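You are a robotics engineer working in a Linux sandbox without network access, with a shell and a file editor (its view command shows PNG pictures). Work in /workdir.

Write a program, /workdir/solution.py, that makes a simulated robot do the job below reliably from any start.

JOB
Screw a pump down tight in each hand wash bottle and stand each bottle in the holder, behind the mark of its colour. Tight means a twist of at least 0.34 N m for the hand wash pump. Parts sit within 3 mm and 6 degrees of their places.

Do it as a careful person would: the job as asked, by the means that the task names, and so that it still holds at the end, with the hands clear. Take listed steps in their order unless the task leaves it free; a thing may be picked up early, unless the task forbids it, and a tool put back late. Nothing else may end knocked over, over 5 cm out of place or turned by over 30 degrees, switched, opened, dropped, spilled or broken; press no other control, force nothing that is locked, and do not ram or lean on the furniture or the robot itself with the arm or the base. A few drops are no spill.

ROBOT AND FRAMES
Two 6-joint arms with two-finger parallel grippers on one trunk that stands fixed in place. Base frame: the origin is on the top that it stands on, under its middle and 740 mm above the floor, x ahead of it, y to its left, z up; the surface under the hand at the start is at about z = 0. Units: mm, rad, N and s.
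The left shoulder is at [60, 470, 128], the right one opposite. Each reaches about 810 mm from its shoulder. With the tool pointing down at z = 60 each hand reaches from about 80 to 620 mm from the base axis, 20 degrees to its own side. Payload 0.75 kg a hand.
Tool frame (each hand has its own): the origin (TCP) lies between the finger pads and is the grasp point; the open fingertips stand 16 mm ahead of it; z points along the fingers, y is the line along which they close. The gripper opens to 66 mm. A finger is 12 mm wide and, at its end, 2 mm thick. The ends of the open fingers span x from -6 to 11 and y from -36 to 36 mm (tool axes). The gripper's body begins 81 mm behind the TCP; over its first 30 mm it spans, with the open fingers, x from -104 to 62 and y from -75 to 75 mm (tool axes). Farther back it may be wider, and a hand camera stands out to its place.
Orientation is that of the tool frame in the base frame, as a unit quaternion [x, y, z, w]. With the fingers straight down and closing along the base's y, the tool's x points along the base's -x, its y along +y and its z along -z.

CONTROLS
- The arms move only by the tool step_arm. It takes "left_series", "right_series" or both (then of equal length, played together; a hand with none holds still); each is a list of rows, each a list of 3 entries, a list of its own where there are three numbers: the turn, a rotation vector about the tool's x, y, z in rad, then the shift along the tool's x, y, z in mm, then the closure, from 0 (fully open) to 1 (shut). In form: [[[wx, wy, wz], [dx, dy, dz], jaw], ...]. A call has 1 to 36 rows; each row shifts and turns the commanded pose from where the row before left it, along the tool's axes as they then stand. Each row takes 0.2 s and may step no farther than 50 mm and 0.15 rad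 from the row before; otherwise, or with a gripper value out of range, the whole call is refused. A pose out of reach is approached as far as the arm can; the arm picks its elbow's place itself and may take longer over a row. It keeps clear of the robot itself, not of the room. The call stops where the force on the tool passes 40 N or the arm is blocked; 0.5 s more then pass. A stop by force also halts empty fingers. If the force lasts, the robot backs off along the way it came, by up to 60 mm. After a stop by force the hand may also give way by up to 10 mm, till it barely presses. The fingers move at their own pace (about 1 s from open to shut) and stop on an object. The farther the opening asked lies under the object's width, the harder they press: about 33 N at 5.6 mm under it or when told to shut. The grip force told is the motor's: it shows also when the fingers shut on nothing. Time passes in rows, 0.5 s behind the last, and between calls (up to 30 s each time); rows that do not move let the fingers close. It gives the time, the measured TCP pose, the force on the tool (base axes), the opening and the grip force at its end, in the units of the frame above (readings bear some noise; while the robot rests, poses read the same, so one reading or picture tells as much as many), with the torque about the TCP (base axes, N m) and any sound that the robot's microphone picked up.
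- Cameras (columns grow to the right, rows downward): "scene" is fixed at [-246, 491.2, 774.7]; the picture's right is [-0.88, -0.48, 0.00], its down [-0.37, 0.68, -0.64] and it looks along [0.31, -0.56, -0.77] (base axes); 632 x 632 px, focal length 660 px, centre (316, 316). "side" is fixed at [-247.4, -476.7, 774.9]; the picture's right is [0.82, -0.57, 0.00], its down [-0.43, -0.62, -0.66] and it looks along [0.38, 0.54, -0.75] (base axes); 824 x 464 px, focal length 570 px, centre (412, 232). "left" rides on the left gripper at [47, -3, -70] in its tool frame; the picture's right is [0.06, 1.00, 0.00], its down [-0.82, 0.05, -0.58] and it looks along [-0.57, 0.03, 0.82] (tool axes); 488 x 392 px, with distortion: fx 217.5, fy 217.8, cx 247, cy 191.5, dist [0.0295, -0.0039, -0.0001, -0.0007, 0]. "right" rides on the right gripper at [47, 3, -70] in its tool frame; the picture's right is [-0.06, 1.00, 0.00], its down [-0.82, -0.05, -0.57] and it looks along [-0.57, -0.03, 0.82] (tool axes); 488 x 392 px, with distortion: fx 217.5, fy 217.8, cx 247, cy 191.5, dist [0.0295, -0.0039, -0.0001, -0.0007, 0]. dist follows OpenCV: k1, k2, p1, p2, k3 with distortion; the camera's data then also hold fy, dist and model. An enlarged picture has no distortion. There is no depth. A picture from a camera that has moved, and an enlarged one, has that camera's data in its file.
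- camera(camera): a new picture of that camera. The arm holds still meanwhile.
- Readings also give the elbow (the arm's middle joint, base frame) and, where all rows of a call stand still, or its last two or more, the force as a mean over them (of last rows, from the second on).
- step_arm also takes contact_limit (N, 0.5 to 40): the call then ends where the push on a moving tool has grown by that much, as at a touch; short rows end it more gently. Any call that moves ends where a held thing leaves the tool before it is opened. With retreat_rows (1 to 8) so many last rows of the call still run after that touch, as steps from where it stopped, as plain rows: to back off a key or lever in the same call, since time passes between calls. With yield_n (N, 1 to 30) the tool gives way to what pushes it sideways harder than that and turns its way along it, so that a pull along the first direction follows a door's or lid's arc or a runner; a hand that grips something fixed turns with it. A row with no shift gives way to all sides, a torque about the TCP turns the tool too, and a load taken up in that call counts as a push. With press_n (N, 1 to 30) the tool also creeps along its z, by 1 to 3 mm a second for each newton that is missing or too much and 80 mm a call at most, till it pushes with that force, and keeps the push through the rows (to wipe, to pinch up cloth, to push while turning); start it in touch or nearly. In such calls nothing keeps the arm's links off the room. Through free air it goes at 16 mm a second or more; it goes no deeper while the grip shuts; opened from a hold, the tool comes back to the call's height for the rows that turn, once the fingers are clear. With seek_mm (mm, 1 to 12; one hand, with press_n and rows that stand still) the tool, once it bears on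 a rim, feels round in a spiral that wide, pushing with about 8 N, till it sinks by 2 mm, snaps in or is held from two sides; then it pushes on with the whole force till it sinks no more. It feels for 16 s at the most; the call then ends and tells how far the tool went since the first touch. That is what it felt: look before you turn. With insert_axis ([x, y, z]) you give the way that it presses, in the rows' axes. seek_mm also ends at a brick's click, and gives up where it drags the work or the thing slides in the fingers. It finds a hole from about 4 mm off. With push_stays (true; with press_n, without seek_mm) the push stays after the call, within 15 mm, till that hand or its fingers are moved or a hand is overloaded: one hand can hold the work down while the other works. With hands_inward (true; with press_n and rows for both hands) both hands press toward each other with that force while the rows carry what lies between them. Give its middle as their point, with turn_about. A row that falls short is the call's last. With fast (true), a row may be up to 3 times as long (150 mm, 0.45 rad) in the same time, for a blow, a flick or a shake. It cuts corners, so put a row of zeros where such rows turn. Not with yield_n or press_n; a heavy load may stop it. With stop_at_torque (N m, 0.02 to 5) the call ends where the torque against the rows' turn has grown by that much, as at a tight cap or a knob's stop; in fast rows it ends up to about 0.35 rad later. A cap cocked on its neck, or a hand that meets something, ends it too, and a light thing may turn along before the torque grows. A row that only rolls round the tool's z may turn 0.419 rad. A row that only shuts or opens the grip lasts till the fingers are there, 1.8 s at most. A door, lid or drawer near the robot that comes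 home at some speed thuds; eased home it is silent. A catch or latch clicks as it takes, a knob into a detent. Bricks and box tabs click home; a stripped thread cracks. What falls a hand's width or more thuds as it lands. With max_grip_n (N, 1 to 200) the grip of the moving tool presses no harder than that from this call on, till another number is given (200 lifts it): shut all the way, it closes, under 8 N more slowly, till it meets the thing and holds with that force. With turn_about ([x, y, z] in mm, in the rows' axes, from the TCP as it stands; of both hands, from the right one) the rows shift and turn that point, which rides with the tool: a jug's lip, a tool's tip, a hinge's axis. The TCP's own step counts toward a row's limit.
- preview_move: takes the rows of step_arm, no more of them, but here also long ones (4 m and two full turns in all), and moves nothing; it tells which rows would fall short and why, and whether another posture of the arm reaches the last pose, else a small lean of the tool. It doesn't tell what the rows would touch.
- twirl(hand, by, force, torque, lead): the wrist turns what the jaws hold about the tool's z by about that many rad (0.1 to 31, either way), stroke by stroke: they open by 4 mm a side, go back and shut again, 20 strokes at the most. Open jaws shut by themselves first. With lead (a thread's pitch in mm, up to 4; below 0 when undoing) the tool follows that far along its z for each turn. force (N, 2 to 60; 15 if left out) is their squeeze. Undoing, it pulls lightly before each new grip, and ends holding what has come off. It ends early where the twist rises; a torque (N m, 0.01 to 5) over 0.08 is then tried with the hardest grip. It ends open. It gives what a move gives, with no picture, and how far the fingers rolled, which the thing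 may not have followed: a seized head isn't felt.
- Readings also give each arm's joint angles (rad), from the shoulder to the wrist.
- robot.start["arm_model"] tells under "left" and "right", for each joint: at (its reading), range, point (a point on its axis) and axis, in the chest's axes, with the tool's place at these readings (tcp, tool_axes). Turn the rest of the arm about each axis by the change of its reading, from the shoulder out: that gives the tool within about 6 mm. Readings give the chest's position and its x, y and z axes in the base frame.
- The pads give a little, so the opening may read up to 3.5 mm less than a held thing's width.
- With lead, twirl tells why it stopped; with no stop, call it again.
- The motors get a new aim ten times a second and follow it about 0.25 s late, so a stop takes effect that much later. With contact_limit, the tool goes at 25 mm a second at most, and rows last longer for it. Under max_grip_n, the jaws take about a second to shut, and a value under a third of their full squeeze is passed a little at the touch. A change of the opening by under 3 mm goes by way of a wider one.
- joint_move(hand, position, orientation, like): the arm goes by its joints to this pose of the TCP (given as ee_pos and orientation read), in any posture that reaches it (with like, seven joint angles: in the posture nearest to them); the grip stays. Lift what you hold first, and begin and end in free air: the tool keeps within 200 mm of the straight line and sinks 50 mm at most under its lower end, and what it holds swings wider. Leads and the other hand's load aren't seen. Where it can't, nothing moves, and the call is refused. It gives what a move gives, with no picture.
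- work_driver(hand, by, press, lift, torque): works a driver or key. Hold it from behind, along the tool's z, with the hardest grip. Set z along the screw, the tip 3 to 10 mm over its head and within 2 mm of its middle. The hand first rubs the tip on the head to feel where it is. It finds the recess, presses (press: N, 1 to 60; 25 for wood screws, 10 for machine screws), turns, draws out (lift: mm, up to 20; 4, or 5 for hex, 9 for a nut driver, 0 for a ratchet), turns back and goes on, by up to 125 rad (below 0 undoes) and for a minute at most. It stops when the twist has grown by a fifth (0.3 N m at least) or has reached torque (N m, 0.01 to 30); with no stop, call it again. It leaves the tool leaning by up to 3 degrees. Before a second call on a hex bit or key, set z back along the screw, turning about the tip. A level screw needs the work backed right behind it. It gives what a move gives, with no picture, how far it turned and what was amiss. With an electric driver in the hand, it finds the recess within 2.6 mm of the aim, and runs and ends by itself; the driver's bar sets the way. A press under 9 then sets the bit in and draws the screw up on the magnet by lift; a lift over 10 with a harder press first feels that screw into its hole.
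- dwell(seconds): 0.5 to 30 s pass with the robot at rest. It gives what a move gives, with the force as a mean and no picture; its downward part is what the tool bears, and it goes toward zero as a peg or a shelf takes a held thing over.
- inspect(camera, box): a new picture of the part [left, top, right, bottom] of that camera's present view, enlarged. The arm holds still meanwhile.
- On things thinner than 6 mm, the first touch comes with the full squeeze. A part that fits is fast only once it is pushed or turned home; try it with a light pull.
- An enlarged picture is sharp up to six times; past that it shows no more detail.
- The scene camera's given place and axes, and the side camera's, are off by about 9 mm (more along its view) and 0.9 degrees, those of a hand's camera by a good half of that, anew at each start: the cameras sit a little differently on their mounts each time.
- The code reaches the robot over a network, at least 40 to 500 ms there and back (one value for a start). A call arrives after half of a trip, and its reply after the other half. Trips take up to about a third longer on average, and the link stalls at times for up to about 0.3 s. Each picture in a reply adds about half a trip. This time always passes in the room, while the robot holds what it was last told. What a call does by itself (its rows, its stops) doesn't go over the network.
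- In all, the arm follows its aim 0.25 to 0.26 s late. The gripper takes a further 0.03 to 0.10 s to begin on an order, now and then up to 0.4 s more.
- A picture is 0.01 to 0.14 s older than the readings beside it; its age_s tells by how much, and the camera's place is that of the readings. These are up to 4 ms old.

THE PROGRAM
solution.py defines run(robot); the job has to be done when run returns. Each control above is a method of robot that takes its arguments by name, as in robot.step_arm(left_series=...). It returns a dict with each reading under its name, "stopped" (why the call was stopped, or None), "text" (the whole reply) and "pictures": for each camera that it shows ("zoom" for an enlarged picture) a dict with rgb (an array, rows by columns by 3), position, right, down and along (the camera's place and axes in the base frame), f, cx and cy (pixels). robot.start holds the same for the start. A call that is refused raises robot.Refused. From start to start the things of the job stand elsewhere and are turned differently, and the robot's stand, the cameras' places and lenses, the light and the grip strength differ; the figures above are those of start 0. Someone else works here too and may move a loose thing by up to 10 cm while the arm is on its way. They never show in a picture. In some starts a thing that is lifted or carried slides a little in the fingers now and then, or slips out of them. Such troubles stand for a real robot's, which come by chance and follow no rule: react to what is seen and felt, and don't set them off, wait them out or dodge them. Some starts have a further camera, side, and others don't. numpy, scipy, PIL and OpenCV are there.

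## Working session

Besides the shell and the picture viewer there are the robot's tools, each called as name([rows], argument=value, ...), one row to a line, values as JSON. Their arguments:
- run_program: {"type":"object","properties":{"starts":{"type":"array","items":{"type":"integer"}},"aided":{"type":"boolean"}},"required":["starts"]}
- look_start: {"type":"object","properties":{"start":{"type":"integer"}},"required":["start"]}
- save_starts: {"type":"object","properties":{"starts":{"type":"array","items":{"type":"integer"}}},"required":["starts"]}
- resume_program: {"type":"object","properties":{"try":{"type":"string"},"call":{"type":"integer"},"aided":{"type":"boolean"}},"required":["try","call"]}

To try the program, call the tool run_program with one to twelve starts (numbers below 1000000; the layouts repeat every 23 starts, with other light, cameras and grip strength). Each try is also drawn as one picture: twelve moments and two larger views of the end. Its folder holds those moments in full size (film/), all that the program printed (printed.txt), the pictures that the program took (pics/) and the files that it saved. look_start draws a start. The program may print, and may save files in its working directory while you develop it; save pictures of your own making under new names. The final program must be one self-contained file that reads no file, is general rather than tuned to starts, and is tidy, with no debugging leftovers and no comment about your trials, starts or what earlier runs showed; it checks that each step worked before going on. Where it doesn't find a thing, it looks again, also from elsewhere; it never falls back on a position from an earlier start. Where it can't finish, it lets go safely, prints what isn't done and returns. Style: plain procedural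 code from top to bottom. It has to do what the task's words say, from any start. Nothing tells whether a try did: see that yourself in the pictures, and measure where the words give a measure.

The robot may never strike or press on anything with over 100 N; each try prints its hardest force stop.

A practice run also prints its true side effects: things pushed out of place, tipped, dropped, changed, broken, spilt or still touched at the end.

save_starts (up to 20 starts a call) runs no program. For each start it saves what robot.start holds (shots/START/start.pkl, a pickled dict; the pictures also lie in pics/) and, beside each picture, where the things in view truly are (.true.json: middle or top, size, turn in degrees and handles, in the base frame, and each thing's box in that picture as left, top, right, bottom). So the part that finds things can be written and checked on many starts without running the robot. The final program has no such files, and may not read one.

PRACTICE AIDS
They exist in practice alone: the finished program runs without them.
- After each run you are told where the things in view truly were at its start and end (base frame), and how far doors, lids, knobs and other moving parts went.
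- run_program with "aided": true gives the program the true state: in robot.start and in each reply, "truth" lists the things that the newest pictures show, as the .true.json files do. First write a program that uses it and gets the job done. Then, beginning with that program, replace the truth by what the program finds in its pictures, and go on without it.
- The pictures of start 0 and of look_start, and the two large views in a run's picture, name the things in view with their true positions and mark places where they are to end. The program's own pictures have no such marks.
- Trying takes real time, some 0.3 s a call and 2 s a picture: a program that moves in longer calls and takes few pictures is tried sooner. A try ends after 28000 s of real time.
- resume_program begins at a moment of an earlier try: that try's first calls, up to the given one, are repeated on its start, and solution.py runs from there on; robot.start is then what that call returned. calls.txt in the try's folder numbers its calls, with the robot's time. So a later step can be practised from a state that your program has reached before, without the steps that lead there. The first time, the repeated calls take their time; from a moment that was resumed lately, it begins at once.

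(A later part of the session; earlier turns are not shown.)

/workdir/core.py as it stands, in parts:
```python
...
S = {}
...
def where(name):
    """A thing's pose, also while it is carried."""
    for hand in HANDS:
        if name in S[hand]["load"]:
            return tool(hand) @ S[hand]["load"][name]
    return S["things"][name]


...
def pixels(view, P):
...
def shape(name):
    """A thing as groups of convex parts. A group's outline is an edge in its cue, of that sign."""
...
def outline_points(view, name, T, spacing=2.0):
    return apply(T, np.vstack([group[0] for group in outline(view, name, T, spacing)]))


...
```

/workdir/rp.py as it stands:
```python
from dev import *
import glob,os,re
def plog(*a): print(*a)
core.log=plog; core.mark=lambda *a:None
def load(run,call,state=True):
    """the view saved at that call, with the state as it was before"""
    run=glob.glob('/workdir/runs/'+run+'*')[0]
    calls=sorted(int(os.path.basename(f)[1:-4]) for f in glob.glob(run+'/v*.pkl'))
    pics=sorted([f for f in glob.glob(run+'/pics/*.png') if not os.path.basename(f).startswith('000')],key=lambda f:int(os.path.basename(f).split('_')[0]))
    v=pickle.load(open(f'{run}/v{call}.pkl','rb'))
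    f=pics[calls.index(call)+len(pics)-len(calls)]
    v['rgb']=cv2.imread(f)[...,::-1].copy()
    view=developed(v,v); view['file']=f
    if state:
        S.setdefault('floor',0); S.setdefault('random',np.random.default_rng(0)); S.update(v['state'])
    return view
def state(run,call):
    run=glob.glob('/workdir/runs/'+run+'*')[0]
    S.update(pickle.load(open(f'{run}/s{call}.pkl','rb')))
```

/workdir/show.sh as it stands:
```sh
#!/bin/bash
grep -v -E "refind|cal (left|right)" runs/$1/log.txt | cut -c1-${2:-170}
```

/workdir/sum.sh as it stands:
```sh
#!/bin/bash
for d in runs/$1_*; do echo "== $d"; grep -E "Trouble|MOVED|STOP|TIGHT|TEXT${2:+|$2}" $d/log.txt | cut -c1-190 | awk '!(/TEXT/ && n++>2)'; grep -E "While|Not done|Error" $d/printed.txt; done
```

run_program(starts=[4,6,9,11,12,13,14,15,18,19,20,22])

```text
start 4: the program ran to its end; ended at 874 s after 415 calls; force stops 0; side effects: none; picture: runs/025_start4/film.png
truly, at the start (base frame, mm): bottle holder middle [145.0, 80.0, 14.0], turned -80.0 degrees; hand wash bottle middle [143.0, -130.0, 56.0], turned 62.0 degrees; hand wash bottle middle [178.0, 231.0, 56.0], turned -79.0 degrees; hand wash pump middle [28.0, 319.0, 11.0], turned -116.0 degrees; hand wash pump middle [219.0, -245.0, 11.0], turned -78.0 degrees; hand wash leaflet middle [455.0, 113.0, 133.0], turned -82.0 degrees
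truly, at the end (base frame, mm): bottle holder middle [145.0, 80.0, 14.0], turned -80.0 degrees; hand wash bottle middle [143.0, 129.0, 64.0], turned 58.0 degrees; hand wash bottle middle [159.0, 34.0, 64.0], turned 28.0 degrees; hand wash pump middle [161.0, 21.0, 80.0], turned -80.0 degrees; hand wash pump middle [146.0, 116.0, 80.0], turned -81.0 degrees; hand wash leaflet middle [455.0, 113.0, 133.0], turned -82.0 degrees
Both pumps are tight and both bottles stand in the holder.

start 6: the program ran to its end; ended at 781 s after 444 calls; force stops 0; side effects: none; picture: runs/025_start6/film.png
truly, at the start (base frame, mm): bottle holder middle [163.0, -66.0, 14.0], turned -101.0 degrees; hand wash bottle middle [20.0, -141.0, 56.0], turned -68.0 degrees; hand wash bottle middle [188.0, 123.0, 56.0], turned -122.0 degrees; hand wash pump middle [46.0, 133.0, 11.0], turned -140.0 degrees; hand wash pump middle [129.0, -347.0, 11.0], turned -106.0 degrees; hand wash leaflet middle [422.0, 36.0, 133.0], turned -82.0 degrees
truly, at the end (base frame, mm): bottle holder middle [163.0, -66.0, 14.0], turned -101.0 degrees; hand wash bottle middle [176.0, -20.0, 64.0], turned 144.0 degrees; hand wash bottle middle [159.0, -112.0, 64.0], turned -112.0 degrees; hand wash pump middle [157.0, -126.0, 80.0], turned -101.0 degrees; hand wash pump middle [173.0, -33.0, 80.0], turned -100.0 degrees
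Both pumps are tight and both bottles stand in the holder.

start 9: the program ran to its end; ended at 959 s after 498 calls; force stops 0; side effects: none; picture: runs/025_start9/film.png
truly, at the start (base frame, mm): bottle holder middle [148.0, -38.0, 14.0], turned -65.0 degrees; hand wash bottle middle [-4.0, -211.0, 56.0], turned -95.0 degrees; hand wash bottle middle [67.0, 181.0, 56.0], turned 9.0 degrees; hand wash pump middle [196.0, 269.0, 11.0], turned -132.0 degrees; hand wash pump middle [240.0, -240.0, 11.0], turned -93.0 degrees; hand wash leaflet middle [399.0, 64.0, 133.0], turned -95.0 degrees
truly, at the end (base frame, mm): bottle holder middle [148.0, -38.0, 14.0], turned -65.0 degrees; hand wash bottle middle [135.0, 10.0, 64.0], turned -99.0 degrees; hand wash bottle middle [174.0, -78.0, 64.0], turned 59.0 degrees; hand wash pump middle [180.0, -90.0, 80.0], turned -65.0 degrees; hand wash pump middle [141.0, -3.0, 80.0], turned -66.0 degrees; hand wash leaflet middle [399.0, 64.0, 133.0], turned -95.0 degrees
Both pumps are tight and both bottles stand in the holder.

start 11: the program ran to its end; ended at 874 s after 483 calls; force stops 0; side effects: none; picture: runs/025_start11/film.png
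truly, at the start (base frame, mm): bottle holder middle [205.0, -86.0, 14.0], turned 105.0 degrees; hand wash bottle middle [51.0, -137.0, 56.0], turned -60.0 degrees; hand wash bottle middle [150.0, 107.0, 56.0], turned -88.0 degrees; hand wash pump middle [206.0, 265.0, 11.0], turned -107.0 degrees; hand wash pump middle [123.0, -323.0, 11.0], turned -79.0 degrees; hand wash leaflet middle [439.0, -17.0, 133.0], turned -93.0 degrees
truly, at the end (base frame, mm): bottle holder middle [205.0, -86.0, 14.0], turned 105.0 degrees; hand wash bottle middle [209.0, -133.0, 64.0], turned 109.0 degrees; hand wash bottle middle [186.0, -40.0, 64.0], turned 129.0 degrees; hand wash pump middle [182.0, -27.0, 80.0], turned 105.0 degrees; hand wash pump middle [206.0, -120.0, 80.0], turned 105.0 degrees
Both pumps are tight and both bottles stand in the holder.

start 12: the program ran to its end; ended at 759 s after 400 calls; force stops 0; side effects: none; picture: runs/025_start12/film.png
truly, at the start (base frame, mm): bottle holder middle [224.0, 81.0, 14.0], turned -107.0 degrees; hand wash bottle middle [71.0, -144.0, 56.0], turned 68.0 degrees; hand wash bottle middle [17.0, 196.0, 56.0], turned -54.0 degrees; hand wash pump middle [203.0, 307.0, 11.0], turned -113.0 degrees; hand wash pump middle [109.0, -269.0, 11.0], turned -79.0 degrees; hand wash leaflet middle [450.0, 130.0, 133.0], turned -93.0 degrees
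truly, at the end (base frame, mm): bottle holder middle [224.0, 81.0, 14.0], turned -107.0 degrees; hand wash bottle middle [242.0, 127.0, 64.0], turned 55.0 degrees; hand wash bottle middle [216.0, 33.0, 64.0], turned -36.0 degrees; hand wash pump middle [212.0, 20.0, 80.0], turned -107.0 degrees; hand wash pump middle [238.0, 114.0, 80.0], turned -107.0 degrees; hand wash leaflet middle [450.0, 130.0, 133.0], turned -93.0 degrees
Both pumps are tight and both bottles stand in the holder.

start 13: the program ran to its end; ended at 860 s after 456 calls; force stops 1, the hardest at 40 N; side effects: none; picture: runs/025_start13/film.png
truly, at the start (base frame, mm): bottle holder middle [201.0, 65.0, 14.0], turned -79.0 degrees; hand wash bottle middle [68.0, -103.0, 56.0], turned -157.0 degrees; hand wash bottle middle [156.0, 265.0, 56.0], turned -109.0 degrees; hand wash pump middle [277.0, 407.0, 11.0], turned -95.0 degrees; hand wash pump middle [131.0, -209.0, 11.0], turned -104.0 degrees; hand wash leaflet middle [464.0, 132.0, 133.0], turned -91.0 degrees
truly, at the end (base frame, mm): bottle holder middle [201.0, 66.0, 14.0], turned -79.0 degrees; hand wash bottle middle [199.0, 112.0, 64.0], turned 117.0 degrees; hand wash bottle middle [215.0, 22.0, 64.0], turned -75.0 degrees; hand wash pump middle [218.0, 9.0, 80.0], turned -79.0 degrees; hand wash pump middle [202.0, 99.0, 80.0], turned -80.0 degrees; hand wash leaflet middle [464.0, 132.0, 133.0], turned -91.0 degrees
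Both pumps are tight and both bottles stand in the holder.

start 14: the program ran to its end; ended at 905 s after 484 calls; force stops 0; side effects: none; picture: runs/025_start14/film.png
truly, at the start (base frame, mm): bottle holder middle [227.0, 40.0, 14.0], turned -92.0 degrees; hand wash bottle middle [112.0, -96.0, 56.0], turned 3.0 degrees; hand wash bottle middle [58.0, 102.0, 56.0], turned 126.0 degrees; hand wash pump middle [213.0, 306.0, 11.0], turned -130.0 degrees; hand wash pump middle [100.0, -186.0, 11.0], turned -90.0 degrees; hand wash leaflet middle [420.0, -36.0, 133.0], turned -93.0 degrees
truly, at the end (base frame, mm): bottle holder middle [227.0, 40.0, 14.0], turned -92.0 degrees; hand wash bottle middle [233.0, 88.0, 64.0], turned -113.0 degrees; hand wash bottle middle [232.0, -7.0, 64.0], turned 166.0 degrees; hand wash pump middle [231.0, -20.0, 80.0], turned -92.0 degrees; hand wash pump middle [233.0, 74.0, 80.0], turned -92.0 degrees
Both pumps are tight and both bottles stand in the holder.

start 15: the program ran to its end; ended at 1018 s after 497 calls; force stops 0; side effects: none; picture: runs/025_start15/film.png
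truly, at the start (base frame, mm): bottle holder middle [193.0, 66.0, 14.0], turned -97.0 degrees; hand wash bottle middle [3.0, -124.0, 56.0], turned 160.0 degrees; hand wash bottle middle [20.0, 197.0, 56.0], turned 89.0 degrees; hand wash pump middle [84.0, 313.0, 11.0], turned -68.0 degrees; hand wash pump middle [164.0, -140.0, 11.0], turned -43.0 degrees; hand wash leaflet middle [430.0, 33.0, 133.0], turned -85.0 degrees
truly, at the end (base frame, mm): bottle holder middle [193.0, 66.0, 14.0], turned -97.0 degrees; hand wash bottle middle [238.0, -252.0, 56.0], turned 145.0 degrees; hand wash bottle middle [191.0, 20.0, 64.0], turned -128.0 degrees; hand wash pump middle [190.0, 6.0, 80.0], turned -98.0 degrees; hand wash pump middle [251.0, -248.0, 72.0], turned 14.0 degrees
Trouble: a pose is out of the right arm's reach
Trouble: a pose is out of the right arm's reach
Trouble: a pose is out of the right arm's reach
Trouble: a pose is out of the right arm's reach
Trouble: a pose is out of the right arm's reach
Trouble: a pose is out of the right arm's reach
Trouble: a pose is out of the right arm's reach
Trouble: a pose is out of the right arm's reach
Not done: the blue bottle is not in the holder.

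start 18: the program ran to its end; ended at 1145 s after 590 calls; force stops 0; side effects: none; picture: runs/025_start18/film.png
truly, at the start (base frame, mm): bottle holder middle [157.0, 11.0, 14.0], turned -89.0 degrees; hand wash bottle middle [100.0, -147.0, 56.0], turned -121.0 degrees; hand wash bottle middle [189.0, 186.0, 56.0], turned -78.0 degrees; hand wash pump middle [135.0, 322.0, 11.0], turned -137.0 degrees; hand wash pump middle [229.0, -203.0, 11.0], turned -67.0 degrees; hand wash leaflet middle [467.0, -28.0, 133.0], turned -90.0 degrees
truly, at the end (base frame, mm): bottle holder middle [157.0, 11.0, 14.0], turned -89.0 degrees; hand wash bottle middle [289.0, -114.0, 56.0], turned -145.0 degrees; hand wash bottle middle [189.0, 243.0, 56.0], turned -81.0 degrees; hand wash pump middle [285.0, 166.0, 12.0], turned -163.0 degrees; hand wash pump middle [302.0, -117.0, 72.0], turned -14.0 degrees
Trouble: the first pump does not go into the blue bottle
Trouble: the pump does not sit in the purple bottle as it should
Trouble: the pump does not sit in the purple bottle as it should
Trouble: the pump does not sit in the purple bottle as it should
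Trouble: the purple bottle was not found
Trouble: the purple bottle was not found
Trouble: the purple bottle was not found
Trouble: the pump does not sit in the purple bottle as it should
Not done: the blue bottle is not in the holder.
Not done: the purple bottle has no tight pump.
Not done: the purple bottle is not in the holder.

start 19: the program ran to its end; ended at 1023 s after 478 calls; force stops 0; side effects: none; picture: runs/025_start19/film.png
truly, at the start (base frame, mm): bottle holder middle [194.0, 17.0, 14.0], turned -97.0 degrees; hand wash bottle middle [145.0, -133.0, 56.0], turned -102.0 degrees; hand wash bottle middle [227.0, 174.0, 56.0], turned 27.0 degrees; hand wash pump middle [66.0, 302.0, 11.0], turned -88.0 degrees; hand wash pump middle [99.0, -295.0, 11.0], turned -59.0 degrees; hand wash leaflet middle [412.0, 41.0, 133.0], turned -92.0 degrees
truly, at the end (base frame, mm): bottle holder middle [194.0, 17.0, 14.0], turned -97.0 degrees; hand wash bottle middle [205.0, 63.0, 64.0], turned -178.0 degrees; hand wash bottle middle [192.0, -32.0, 64.0], turned 151.0 degrees; hand wash pump middle [190.0, -45.0, 80.0], turned -97.0 degrees; hand wash pump middle [203.0, 50.0, 80.0], turned -97.0 degrees
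Both pumps are tight and both bottles stand in the holder.

start 20: the program ran to its end; ended at 903 s after 475 calls; force stops 0; side effects: none; picture: runs/025_start20/film.png
truly, at the start (base frame, mm): bottle holder middle [217.0, 68.0, 14.0], turned -68.0 degrees; hand wash bottle middle [88.0, -99.0, 56.0], turned -125.0 degrees; hand wash bottle middle [5.0, 150.0, 56.0], turned -74.0 degrees; hand wash pump middle [183.0, 340.0, 11.0], turned -125.0 degrees; hand wash pump middle [269.0, -245.0, 11.0], turned -99.0 degrees; hand wash leaflet middle [446.0, 87.0, 133.0], turned -84.0 degrees
truly, at the end (base frame, mm): bottle holder middle [217.0, 68.0, 14.0], turned -68.0 degrees; hand wash bottle middle [203.0, 115.0, 64.0], turned -128.0 degrees; hand wash bottle middle [242.0, 28.0, 64.0], turned 16.0 degrees; hand wash pump middle [248.0, 15.0, 80.0], turned -67.0 degrees; hand wash pump middle [208.0, 102.0, 80.0], turned -68.0 degrees
Both pumps are tight and both bottles stand in the holder.

start 22: the program ran to its end; ended at 770 s after 441 calls; force stops 0; side effects: none; picture: runs/025_start22/film.png
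truly, at the start (base frame, mm): bottle holder middle [186.0, 62.0, 14.0], turned -103.0 degrees; hand wash bottle middle [118.0, -137.0, 56.0], turned -173.0 degrees; hand wash bottle middle [23.0, 217.0, 56.0], turned 85.0 degrees; hand wash pump middle [176.0, 313.0, 11.0], turned -131.0 degrees; hand wash pump middle [175.0, -237.0, 11.0], turned -88.0 degrees; hand wash leaflet middle [406.0, 5.0, 133.0], turned -88.0 degrees
truly, at the end (base frame, mm): bottle holder middle [186.0, 62.0, 14.0], turned -103.0 degrees; hand wash bottle middle [201.0, 109.0, 64.0], turned 87.0 degrees; hand wash bottle middle [181.0, 17.0, 64.0], turned 107.0 degrees; hand wash pump middle [178.0, 4.0, 80.0], turned -103.0 degrees; hand wash pump middle [198.0, 95.0, 80.0], turned -103.0 degrees
Both pumps are tight and both bottles stand in the holder.
```

```bash
cd /workdir; ./sum.sh 025 | cut -c1-220
```

```text
== runs/025_start11
 454.2 #229 TIGHT blue bottle 0.53 0.41 107.40
 731.3 #400 TIGHT purple bottle 0.56 0.41 107.17
== runs/025_start12
 380.9 #181 TIGHT blue bottle 0.56 0.40 108.36
 625.5 #321 TIGHT purple bottle 0.52 0.40 106.95
== runs/025_start13
 416.1 #193 TIGHT blue bottle 0.61 0.41 107.60
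 710.3 #369 TIGHT purple bottle 0.53 0.40 107.30
 777.5 #411    STOP stopped in row 2 (right hand): the force on the tool passed its limit at 40 N (the readings are from after the stop); the commanded pose is now the measured one
 777.5 #411    TEXT ['stopped in row 2 (right hand): the force on the tool passed its limit at 40 N (the readings are from after the stop); the commanded pose is now the measured one']
== runs/025_start14
 444.3 #209 TIGHT blue bottle 0.56 0.40 107.87
 759.7 #400 TIGHT purple bottle 0.53 0.40 105.60
== runs/025_start15
 418.7 #193 TIGHT blue bottle 0.52 0.41 108.10
 546.9 #268    STOP stopped in row 7 (left hand): the force on the tool changed by as much as was asked; the commanded pose now lies on the row's line, as far along as the tool got
 546.9 #268    TEXT ["stopped in row 7 (left hand): the force on the tool changed by as much as was asked; the commanded pose now lies on the row's line, as far along as the tool got"]
 698.0 #359 TIGHT purple bottle 0.52 0.42 107.11
 732.8 #375 Trouble: a pose is out of the right arm's reach @ work>shift>pick>take>grasp>slide
 816.2 #420 Trouble: a pose is out of the right arm's reach @ work>shift>pick>take>grasp>slide
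 843.8 #431 Trouble: a pose is out of the right arm's reach @ work>shift>pick>take>grasp>slide
 871.2 #442 Trouble: a pose is out of the right arm's reach @ work>shift>pick>take>grasp>slide
 900.4 #454 Trouble: a pose is out of the right arm's reach @ work>shift>pick>take>grasp>slide
 929.8 #467 Trouble: a pose is out of the right arm's reach @ work>shift>pick>take>grasp>slide
 982.0 #484 Trouble: a pose is out of the right arm's reach @ work>shift>pick>take>slide
1007.0 #493 Trouble: a pose is out of the right arm's reach @ work>shift>pick>take>grasp>slide
Not done: the blue bottle is not in the holder.
== runs/025_start18
 335.9 #147 Trouble: the first pump does not go into the blue bottle @ work>fit_pump>insert
 565.6 #281 Trouble: the pump does not sit in the purple bottle as it should @ work>fit_pump>screw>take_collar>sight_collar
 820.1 #434 TIGHT blue bottle 0.54 0.44 108.62
 868.0 #455 Trouble: the pump does not sit in the purple bottle as it should @ work>fit_pump>screw>take_collar>sight_collar
 919.2 #478 Trouble: the pump does not sit in the purple bottle as it should @ work>fit_pump>screw>take_collar>sight_collar
 979.8 #507 Trouble: the purple bottle was not found @ work>survey>examine
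1034.9 #537 Trouble: the purple bottle was not found @ work>survey>examine
1088.2 #565 Trouble: the purple bottle was not found @ work>survey>examine
1130.2 #585 Trouble: the pump does not sit in the purple bottle as it should @ work>fit_pump>screw>take_collar>sight_collar
Not done: the blue bottle is not in the holder.
Not done: the purple bottle has no tight pump.
Not done: the purple bottle is not in the holder.
== runs/025_start19
 535.6 #238 TIGHT blue bottle 0.59 0.41 107.46
 854.7 #402 TIGHT purple bottle 0.55 0.40 107.13
== runs/025_start20
 426.2 #202 TIGHT blue bottle 0.58 0.40 107.35
 758.7 #394 TIGHT purple bottle 0.58 0.40 106.88
== runs/025_start22
 393.8 #203 TIGHT blue bottle 0.51 0.41 108.42
 636.7 #355 TIGHT purple bottle 0.51 0.40 107.53
== runs/025_start4
 404.2 #173 TIGHT blue bottle 0.52 0.41 107.92
 724.1 #337 TIGHT purple bottle 0.51 0.40 107.71
== runs/025_start6
 427.7 #211 TIGHT blue bottle 0.54 0.40 108.32
 659.7 #363 TIGHT purple bottle 0.51 0.40 107.06
== runs/025_start9
 502.0 #234 TIGHT blue bottle 0.54 0.41 106.86
 769.5 #381 TIGHT purple bottle 0.57 0.40 107.36
```

```bash
cd /workdir && ./show.sh 025_start18 230 | grep -v " roll " | head -120
```

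```text
 162.2 #62 MARK surveyed cpu 35 {'leaflet': [463.5, -31.3, 0.4], 'holder': [159.0, 8.8, 0.1], 'blue bottle': [97.8, -151.7, -0.0], 'purple bottle': [191.2, 184.5, 0.0], 'first pump': [188.3, -209.3, 15.9], 'second pump': [121.0, 3
 162.2 #62 STATION blue bottle first pump right [ 295. -120.    0.] -1.55
 162.2 #62 SHIFT blue bottle right [ 295. -120.    0.] 8.00 True [  0.    -3.14  -0.     0.     0.   114.96]
 190.7 #68 sight right blue bottle ([ 101.7  -148.73    0.03] [3.93 3.01 0.06] 0.96 113)
 195.0 #71 sight right blue bottle ([ 101.96 -148.48   -0.16] [ 0.25  0.24 -0.19] 0.96 112)
 198.9 #73 at grip [ 0.   -0.   -0.    0.02 -0.15 -0.81]
 201.0 #75 gripped [-0.    0.    0.   -0.02 -0.1   0.19] F [-0.12  1.82  4.82] M [-0.11 -0.04  0.01] w 24.60 20.60
 202.8 #77 in hand blue bottle [-0.11 -0.17  0.09 -0.13 -0.18  0.13] [ 101.28 -147.35    9.46] 0.93 88 F [-0.4 -0.6 -3. ] M [ 0.05  0.01 -0.02] w 24.60 20.00
 207.3 #79 in hand blue bottle [-0.03 -0.02  0.11  0.01 -0.07  0.01] [ 292.81 -119.06    9.95] 0.92 88 F [-3.4 -3.2 -2.9] M [ 0.01 -0.04 -0.02] w 24.60 20.30
 212.2 #82 down [0.02 0.08 0.38] F [0.6 0.4 5.9] M [-0.12 -0.06  0.02] w 24.60 20.00
 217.2 #86 sight right blue bottle ([ 294.33 -119.92    0.04] [-0.69  0.    0.04] 0.94 114)
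 234.6 #92 sight left blue bottle ([ 293.57 -120.46    0.14] [-0.76 -0.54  0.1 ] 0.92 132)
 237.0 #94 sight left blue bottle ([ 293.36 -119.95    1.11] [-0.21  0.51  0.97] 0.64 129)
 242.1 #97 at grip [-0.    0.    0.    0.58  0.1   0.69]
 244.6 #99 gripped [ 0.    0.    0.    1.04 -0.25  0.19] F [ 1.2  -2.69 -0.06] M [-0.07 -0.03 -0.02] w 54.90 20.10
 244.6 #99 MARK steadied blue bottle cpu 45 {'leaflet': [463.5, -31.3, 0.4], 'holder': [159.0, 8.8, 0.1], 'blue bottle': [293.6, -120.5, 0.1], 'purple bottle': [191.2, 184.5, 0.0], 'first pump': [188.3, -209.3, 15.9], 'second pump
 254.7 #104 sight right first pump ([ 193.73 -207.13   15.57] [ 5.43  2.18 -0.35] 1.00 136)
 257.4 #106 sight right first pump ([ 194.48 -206.93   15.59] [0.75 0.2  0.02] 1.00 122)
 260.6 #107 at grip [-0.    0.   -0.    0.18 -0.01  0.68]
 262.7 #109 gripped [-0.    0.   -0.   -0.38 -0.29  1.24] F [-1.3   0.73  2.98] M [ 0.01 -0.04 -0.02] w 30.10 19.90
 266.0 #111 in hand first pump [ 0.38  0.07 -0.5  -0.04 -0.35  0.61] [ 178.07 -215.12   44.8 ] 0.98 86 F [-0.1 -1.4 -2.8] M [ 0.06  0.03 -0.01] w 30.10 19.60
 273.3 #113 in hand first pump [-0.02 -0.32  0.38 -0.11 -0.02  0.36] [ 295.05 -119.79  229.73] 0.93 89 F [-2.6 -0.9 -0.6] M [-0.05  0.05  0.03] w 30.10 19.90
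 273.3 #114 neck [0.24 2.02 0.38] 0.92 124
 278.5 #117 in hand first pump [ 1.63  8.82 -1.39 -1.62  0.62  3.36] [ 296.97 -116.07  194.53] 0.99 67 F [-0.3  0.5  1.4] M [-0.08  0.03  0.04] w 30.00 20.40
 281.8 #119 in hand first pump [ 0.3   0.06  0.11 -0.13  0.09  0.25] [ 296.55 -116.67  229.98] 0.95 67 F [-0.5  0.1 -2.2] M [ 0.05 -0.02 -0.03] w 29.70 20.20
 286.3 #121 in hand first pump [-0.33  0.1  -0.32  0.17  0.09 -0.32] [ 296.3  -121.66  231.59] 0.98 67 F [ 0.2 -0.7 -2. ] M [0.03 0.02 0.06] w 29.70 20.10
 286.3 #122 neck [-0.61  0.66 -0.3 ] 0.70 81
 292.6 #126 in hand first pump [ 0.11 -1.68  0.33  0.53  0.22  1.33] [ 296.74 -115.34  208.13] 0.97 70 F [ 1.1  0.1 10.4] M [-0.11  0.16 -0.05] w 29.90 20.10
 295.2 #128 in hand first pump [-0.03 -0.11 -0.07 -0.04  0.08  0.22] [ 296.24 -115.64  229.36] 0.93 70 F [ 0.5  0.9 -2.4] M [ 0.04 -0.05 -0.04] w 29.90 19.80
 297.0 #130 in hand first pump [-0.18 -0.13  0.01 -0.08  0.07  0.13] [ 295.13 -119.18  230.04] 0.93 71 F [3.9 3.3 1. ] M [ 0.   -0.02 -0.07] w 29.90 19.90
 297.0 #131 neck [ 0.03  1.1  -0.33] 0.66 100
 302.0 #134 in hand first pump [ 0.8  -0.52 -0.2   0.08 -0.05 -0.13] [ 295.28 -119.36  199.05] 0.96 68 F [0.5 0.2 1.6] M [-0.01  0.04  0.06] w 29.90 20.20
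 305.8 #136 in hand first pump [0.01 0.59 0.85 2.63 0.04 2.14] [ 294.27 -116.06  151.28] 0.81 72 F [ 0.6 -0.3  1.9] M [-0.08  0.    0.03] w 29.90 19.70
 316.2 #143 in hand first pump [ -0.97 -39.57   1.83   7.51  -0.99  -7.1 ] [ 295.96 -124.08  126.82] 0.96 109 F [ 0.4 -3.5  9.4] M [-0.05 -0.01 -0.06] w 30.00 19.60
 322.8 #145 in hand first pump [-0.2  -0.64 -0.14  0.2  -0.04 -0.43] [ 293.35 -122.11  229.93] 0.96 157 F [-0.1  0.  -2. ] M [ 0.07 -0.07 -0.03] w 30.00 19.70
 335.9 #147 Trouble: the first pump does not go into the blue bottle @ work>fit_pump>insert
 335.9 #147 MARK trouble cpu 51 {'leaflet': [463.5, -31.3, 0.4], 'holder': [159.0, 8.8, 0.1], 'blue bottle': [293.8, -118.4, 0.0], 'purple bottle': [191.2, 184.5, 0.0], 'first pump': [194.5, -206.9, 15.6], 'second pump': [121.0, 3
 350.6 #152 down [0.43 0.75 0.31] F [0.9 0.7 6.4] M [-0.26  0.03  0.01] w 28.80 19.70
 355.5 #156 sight right first pump ([ 193.38 -206.19   16.39] [-1.53 -0.02  0.59] 1.00 192)
 375.5 #164 MARK let go cpu 52 {'leaflet': [463.5, -31.3, 0.4], 'holder': [159.0, 8.8, 0.1], 'blue bottle': [293.8, -118.4, 0.0], 'purple bottle': [191.2, 184.5, 0.0], 'first pump': [193.4, -206.2, 16.4], 'second pump': [121.0, 35
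 375.5 #166 MARK surveyed cpu 54 {'leaflet': [469.7, -37.1, 0.5], 'holder': [157.3, 8.6, 0.1], 'blue bottle': [290.5, -121.5, -0.1], 'purple bottle': [189.9, 184.2, 0.0], 'first pump': [188.9, -206.8, 15.9], 'second pump': [120.4,
 375.5 #166 SHIFT second pump left [310.  345.   15.8] 8.00 True [  1.04   1.06  -1.2   -0.54   8.71 -73.73]
 394.9 #174 sight left second pump ([120.87 355.45  15.84] [ 0.48  0.17 -0.  ] 0.97 119)
 398.3 #177 sight left second pump ([120.92 355.55  15.94] [0.04 0.09 0.1 ] 0.94 109)
 404.5 #181 at grip [-0.    0.    0.    0.34  0.12 -0.52]
 406.8 #183 gripped [-0.    0.01 -0.    1.6  -0.39 -1.26] F [ 0.05  0.96 -0.03] M [-0.08  0.03  0.02] w 3.50 19.60
 408.5 #185 in hand second pump [ 1.21 -1.38 -0.95  0.85 -2.19  2.26] [123.13 355.2   22.9 ] 0.93 33 F [ 0.   0.1 -4. ] M [-0.17 -0.1   0.02] w 3.50 20.20
 413.8 #187 in hand second pump [-0.53 -0.31  0.34  0.59 -0.12  1.06] [309.7  343.75  22.33] 0.84 32 F [-3.8  0.6 -0.5] M [ 0.03 -0.01 -0.01] w 3.50 20.00
 417.7 #189 down [ 1.23  1.09 -1.41] F [1.3 0.2 2.7] M [-0.1   0.08  0.05] w 3.50 20.80
 423.3 #193 sight left second pump ([310.92 345.52  15.75] [-0.3  -0.57 -0.05] 0.92 168)
 423.3 #193 STATION purple bottle second pump left [190. 240.   0.] 1.99
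 429.2 #194 SHIFT purple bottle left [190. 240.   0.] 8.00 True [  2.49   1.91   0.     0.     0.   115.01]
 433.9 #199 sight left purple bottle ([190.89 183.79   0.35] [ 0.98 -0.41  0.34] 0.97 119)
 438.7 #201 sight left purple bottle ([191.01 184.28   0.33] [ 0.13  0.49 -0.01] 0.97 111)
 445.8 #206 at grip [-0.    0.   -0.    0.94  1.3  -0.19]
 448.0 #208 gripped [-0.01  0.   -0.    0.1   1.33 -0.28] F [-0.23  0.72  2.18] M [-0.01 -0.15  0.04] w 24.50 20.20
 449.7 #210 in hand purple bottle [-0.29 -0.32 -0.88 -0.33  0.87 -0.55] [191.08 183.74   9.34] 0.95 88 F [-0.3 -0.7 -5.1] M [-0.01 -0.06  0.04] w 24.50 19.50
 452.3 #212 in hand purple bottle [ 0.11  0.08 -0.68 -0.11  0.14  0.11] [190.26 240.03   8.77] 0.93 88 F [ 1.3 -3.7 -1.7] M [-0.04  0.01  0.04] w 24.50 20.00
 456.1 #214 down [0.35 0.66 0.76] F [-0.4  0.  10.4] M [ 0.13  0.09 -0.04] w 24.50 19.40
 461.2 #218 sight left purple bottle ([190.54 241.1    0.35] [0.19 0.44 0.35] 0.95 118)
 477.4 #228 sight right purple bottle ([191.49 240.71   0.58] [ 0.95 -0.39  0.23] 0.88 127)
 480.0 #230 sight right purple bottle ([190.61 241.63   0.62] [-0.88  0.92  0.04] 0.91 119)
 486.6 #234 at grip [ 0.   -0.    0.    0.18 -0.31  0.54]
 489.1 #236 gripped [-0.    0.   -0.   -0.17 -0.22  0.78] F [-2.03 -4.58  2.4 ] M [0.02 0.   0.09] w 55.10 19.70
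 489.1 #236 MARK steadied purple bottle cpu 69 {'leaflet': [469.7, -37.1, 0.5], 'holder': [157.3, 8.6, 0.1], 'blue bottle': [290.5, -121.5, -0.1], 'purple bottle': [190.6, 241.6, 0.6], 'first pump': [188.9, -206.8, 15.9], 'second 
 498.5 #242 sight left second pump ([312.39 345.91  16.23] [1.47 0.39 0.48] 1.00 142)
 500.9 #244 sight left second pump ([312.12 345.98  16.53] [-0.27  0.07  0.3 ] 1.00 129)
 503.7 #245 at grip [-0.    0.    0.   -0.27  0.91  0.05]
 505.8 #247 gripped [0.   0.01 0.01 0.   1.25 1.02] F [-0.72  0.12  1.71] M [-0.04 -0.08 -0.06] w 30.00 20.30
 508.6 #249 in hand second pump [ 0.91  0.24 -0.52  0.16  1.15  0.25] [299.45 336.35  47.07] 0.98 91 F [ 0.   1.5 -3.6] M [-0.04 -0.03 -0.03] w 30.00 20.00
 515.8 #251 in hand second pump [ 1.15  8.15 -0.38 -1.37  1.03  3.7 ] [185.94 242.38 226.97] 0.97 66 F [ 1.8 -0.1  0.3] M [ 0.05 -0.07  0.02] w 30.00 19.50
 515.8 #252 neck [0.34 0.48 0.17] 0.83 130
 525.0 #258 in hand second pump [ 0.26 -0.36 -0.76  1.23  0.15  0.58] [186.84 238.71 208.15] 0.98 71 F [-2.2  0.8 11.8] M [ 0.12  0.28 -0.03] w 30.00 20.00
 527.6 #260 in hand second pump [-0.36 -0.67  0.21 -0.42  0.23  0.71] [184.03 239.1  230.  ] 0.97 70 F [-0.8 -1.1 -1.4] M [-0.06 -0.07  0.04] w 30.00 20.00
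 529.6 #262 in hand second pump [-0.01 -0.04  0.06 -0.17  0.07  0.35] [187.05 243.14 228.86] 0.93 71 F [-1.9 -1.  -1.6] M [-0.05 -0.05  0.04] w 30.00 20.30
 529.6 #263 neck [-1.16 -0.03 -0.14] 0.56 86
 534.4 #266 in hand second pump [ 1.91 -1.14  0.55 -0.18 -0.15  0.23] [188.31 243.35 197.3 ] 0.95 71 F [0.7 0.1 1.6] M [ 0.06  0.03 -0.03] w 30.00 19.60
 538.1 #268 in hand second pump [ 0.8  -6.66 -0.26  0.38  1.25  5.45] [188.75 239.02 146.7 ] 0.93 75 F [0.4 0.9 2.3] M [ 0.15 -0.01 -0.06] w 30.10 20.00
 548.6 #273 in hand second pump [ 0.03  1.03 -0.93  0.66  0.17  1.39] [192.71 240.27 119.72] 0.72 75 F [3.3 4.7 5.2] M [ 0.06  0.03 -0.03] w 30.10 19.70
 548.6 #273 circle 1.50
 553.1 #275 in hand second pump [-0.1  -1.38  0.16 -0.91  0.6   3.31] [190.26 239.65 116.31] 0.80 74 F [ 1.9 -0.8 -1.9] M [ 0.03 -0.03  0.06] w 30.10 20.10
 565.6 #281 sight left purple bottle ([189.86 241.51  -0.17] [-0.76  1.78 -0.17] 0.40 129)
 565.6 #281 collar [192.55 244.24 123.15] [0.05 0.16 0.99] 0.51 84
 565.6 #281 Trouble: the pump does not sit in the purple bottle as it should @ work>fit_pump>screw>take_collar>sight_collar
 565.6 #281 MARK trouble cpu 72 {'leaflet': [469.7, -37.1, 0.5], 'holder': [157.3, 8.6, 0.1], 'blue bottle': [290.5, -121.5, -0.1], 'purple bottle': [190.6, 239.7, 0.0], 'first pump': [188.9, -206.8, 15.9]}
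 581.9 #287 MARK let go cpu 73 {'leaflet': [469.7, -37.1, 0.5], 'holder': [157.3, 8.6, 0.1], 'blue bottle': [290.5, -121.5, -0.1], 'purple bottle': [190.6, 239.7, 0.0], 'first pump': [188.9, -206.8, 15.9]}
 581.9 #289 MARK surveyed cpu 75 {'leaflet': [470.8, -36.5, 0.9], 'holder': [158.3, 8.5, 0.1], 'blue bottle': [291.6, -121.2, 0.0], 'purple bottle': [190.1, 241.6, -0.0], 'first pump': [190.1, -206.6, 15.9]}
 581.9 #289 STATION blue bottle first pump right [ 291.55 -121.21    0.  ] -1.44
 602.4 #297 sight left blue bottle ([ 293.93 -119.93    1.36] [2.37 1.29 1.36] 0.94 133)
 604.8 #299 sight left blue bottle ([ 294.02 -119.92    1.32] [ 0.09  0.01 -0.04] 0.72 130)
 609.7 #302 at grip [ 0.    0.   -0.    0.24 -0.14  0.42]
 612.1 #304 gripped [ 0.01  0.   -0.    1.   -1.37  0.56] F [ 0.67 -1.04  1.77] M [ 0.03 -0.05 -0.02] w 54.40 19.10
 612.1 #304 MARK steadied blue bottle cpu 82 {'leaflet': [470.8, -36.5, 0.9], 'holder': [158.3, 8.5, 0.1], 'blue bottle': [294.0, -119.9, 1.3], 'purple bottle': [190.1, 241.6, -0.0], 'first pump': [190.1, -206.6, 15.9]}
 626.3 #313 sight right first pump ([ 193.46 -206.16   15.55] [ 3.37  0.41 -0.32] 1.00 139)
 629.0 #315 sight right first pump ([ 193.69 -205.43   15.46] [ 0.24  0.72 -0.08] 1.00 122)
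 634.4 #318 at grip [-0.   -0.    0.   -0.05  0.79 -0.36]
 636.6 #320 gripped [ 0.   -0.    0.   -0.16  0.44 -0.32] F [-0.73  0.2   0.61] M [-0.06 -0.01 -0.04] w 30.40 20.20
 639.9 #322 in hand first pump [-0.51  0.69  0.11 -0.62  0.28  0.6 ] [ 176.67 -211.53   46.  ] 0.99 83 F [ 0.6  0.  -2.9] M [ 0.07 -0.03 -0.01] w 30.40 19.90
 646.0 #324 in hand first pump [ 1.05 -0.17  0.3  -0.35  0.12  0.07] [ 294.15 -121.2   229.83] 0.92 82 F [0.  0.3 0.5] M [-0.03 -0.11 -0.02] w 30.30 19.40
 646.0 #325 neck [-0.67  1.54  0.04] 0.90 118
 651.1 #328 in hand first pump [ 1.02 -0.83 -0.2  -0.08  0.06  0.14] [ 295.99 -119.33  198.5 ] 0.93 81 F [0.4 0.  1.5] M [ 0.03  0.06 -0.01] w 30.30 20.30
 655.3 #330 in hand first pump [ 0.11 -0.14 -0.19  0.05  0.    0.03] [ 293.67 -118.94  150.22] 0.95 73 F [1.  0.  1.5] M [0.02 0.04 0.01] w 30.30 19.80
 661.1 #333 in hand first pump [ 0.17  0.23 -0.09  0.32  0.01 -0.33] [ 293.9  -118.09  117.42] 0.96 72 F [ 0.2 -0.5  1.6] M [0.02 0.05 0.06] w 30.30 20.30
 680.3 #340 sight right blue bottle ([ 293.1 -119.3    0. ] [-1.21 -1.68  0.  ] 0.91 155)
 680.3 #340 collar [ 292.99 -119.16  112.48] [-0.01  0.01  1.  ] 1.00 81
 688.4 #345 at grip [-0.   -0.   -0.   -0.71 -0.15  0.7 ]
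 690.5 #347 gripped [-0.   -0.   -0.   -0.75 -0.25  0.61] F [2.04 3.4  0.19] M [-0.07  0.04  0.04] w 29.90 20.00
 721.0 #367 sight right blue bottle ([ 291.88 -118.93    0.29] [-1.11  0.23  0.29] 0.89 160)
 721.0 #367 collar [ 292.09 -119.08  111.28] [ 0. -0.  1.] 1.00 77
 727.6 #371 at grip [-0.   -0.    0.   -0.5  -0.31 -0.21]
 729.7 #373 gripped [-0.   -0.   -0.   -0.08 -0.34  0.44] F [3.34 3.74 1.38] M [-0.06  0.03 -0.09] w 30.20 20.20
 753.8 #388 sight right blue bottle ([ 291.77 -119.04   -0.14] [-0.32  0.03 -0.14] 0.94 171)
 753.8 #388 collar [ 292.01 -119.38  109.57] [0. 0. 1.] 0.99 81
 758.4 #390 at grip [-0.   -0.   -0.   -0.49  0.27  0.32]
 760.5 #392 gripped [-0.   -0.    0.   -0.29  0.07  0.36] F [0.9  0.27 3.59] M [0.05 0.01 0.04] w 30.10 20.50
 794.8 #415 sight right blue bottle ([ 292.57 -117.6    -0.4 ] [ 0.55  1.78 -0.4 ] 0.94 142)
 794.8 #415 collar [ 293.16 -118.44  108.75] [ 0.   -0.01  1.  ] 1.00 81
 798.2 #417 sight right blue bottle ([ 292.58 -118.31   -0.21] [-0.59  0.13 -0.21] 0.89 149)
 798.2 #417 collar [ 293.12 -118.65  108.92] [ 0.01 -0.01  1.  ] 1.00 77
 801.9 #418 at grip [ 0.01  0.01 -0.    0.82 -0.13  0.35]
```

```bash
cd /workdir && cat > pv.py <<'E'
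"""pv.py RUN call call ...: montage of the pictures at those calls, with the model outlines as believed"""
from rp import *
run=sys.argv[1]; ims=[]
for c in sys.argv[2:]:
    v=load(run,int(c)); k=640/v['rgb'].shape[1]; im=cv2.resize(v['rgb'][...,::-1].copy(),None,fx=k,fy=k,interpolation=cv2.INTER_CUBIC)
    for n in S['things']:
        if n=='leaflet': continue
        try:
            for u in pixels(v,outline_points(v,n,where(n),5)): cv2.circle(im,tuple((np.clip((u+.5)*k-.5,-1e4,1e4)*16).astype(int).tolist()),14,(0,255,0),-1,cv2.LINE_AA,4)
        except Exception as e: pass
    o=np.zeros((560,640,3),np.uint8); s=min(1,560/im.shape[0]); im=cv2.resize(im,None,fx=s,fy=s); o[:im.shape[0],:im.shape[1]]=im[:560,:640]
    cv2.putText(o,'#'+c+' '+v['camera'],(5,18),0,.6,(0,255,255)); ims.append(o)
while len(ims)%3: ims.append(ims[0]*0)
cv2.imwrite('v/p.png',np.vstack([np.hstack(ims[i:i+3]) for i in range(0,len(ims),3)]))
E
python3 pv.py 025_start18 113 114 117 126 136 143
```

```text
(no output)
```

View /workdir/v/p.png

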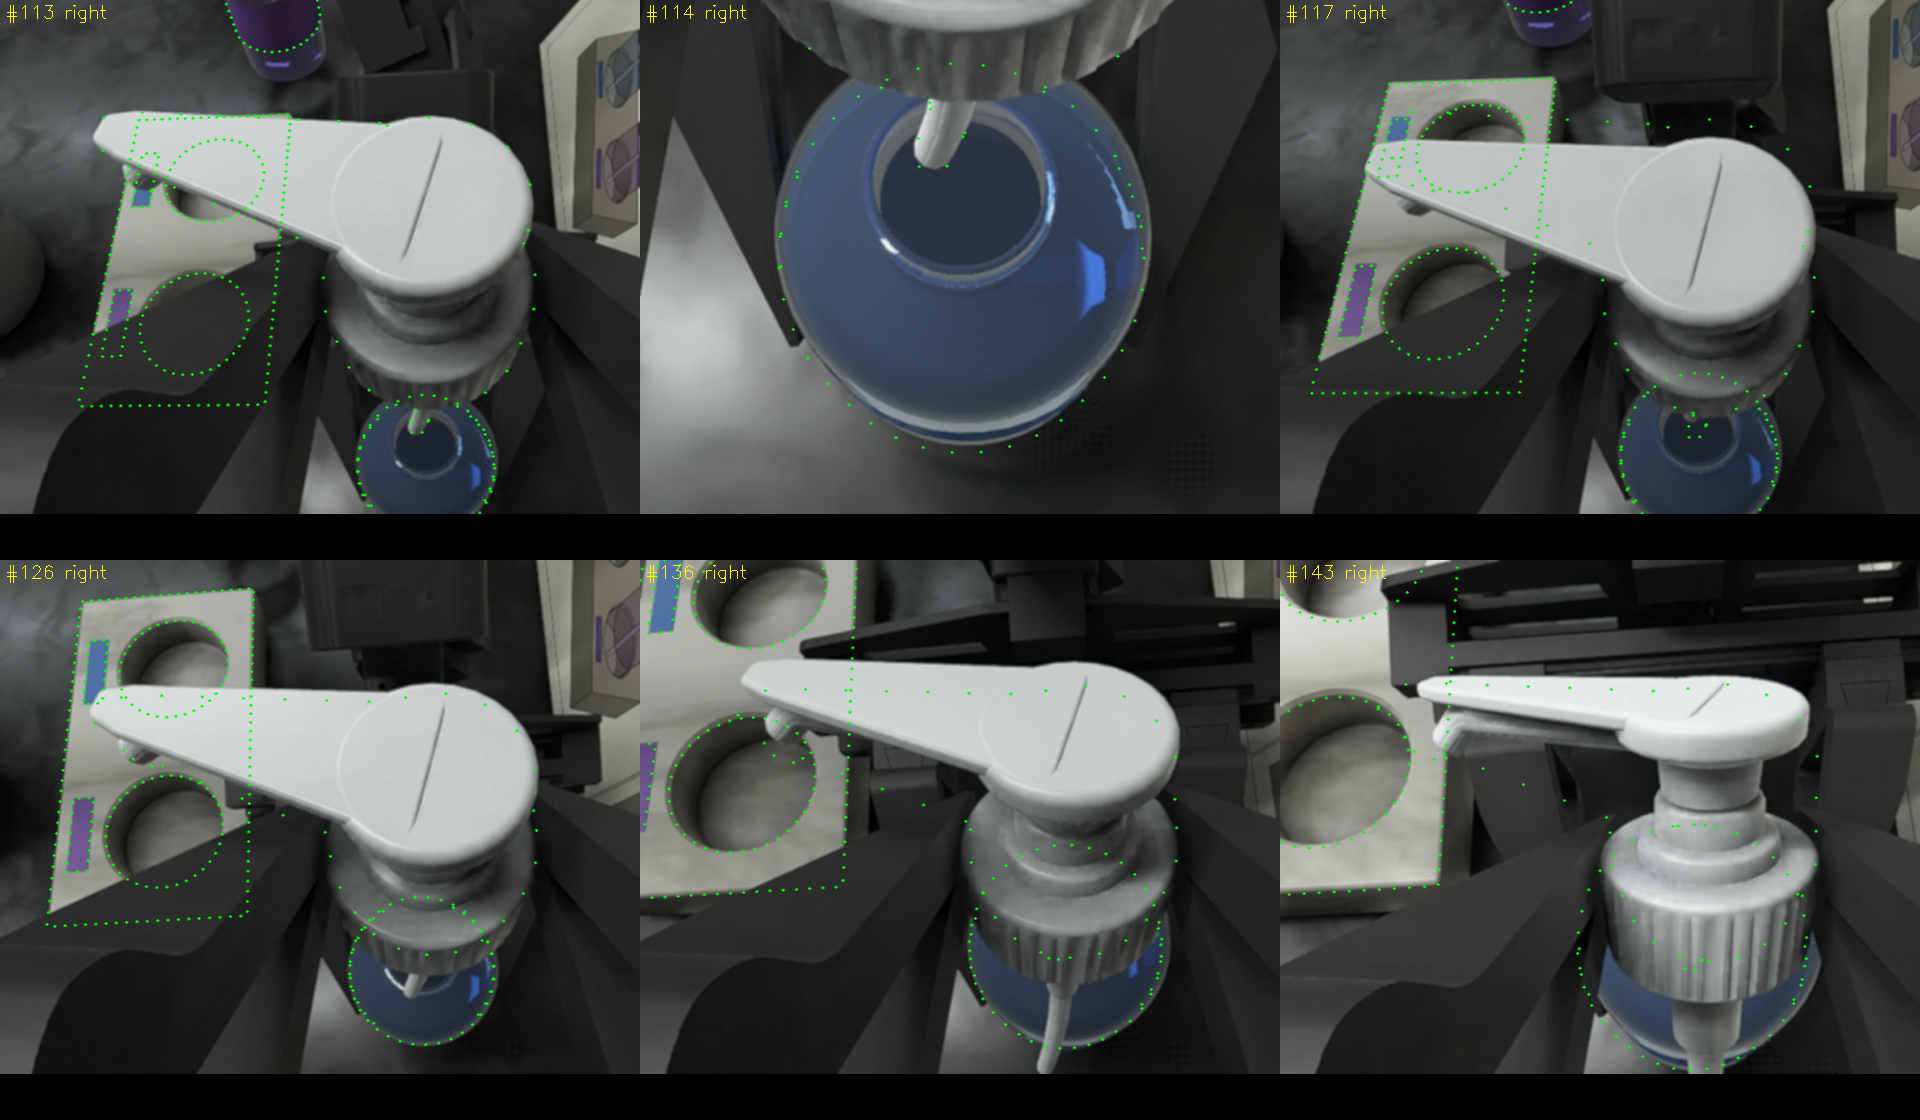

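```bash
cd /workdir && python3 pv.py 025_start18 121 122 128 130 131 134
```

```text
(no output)
```

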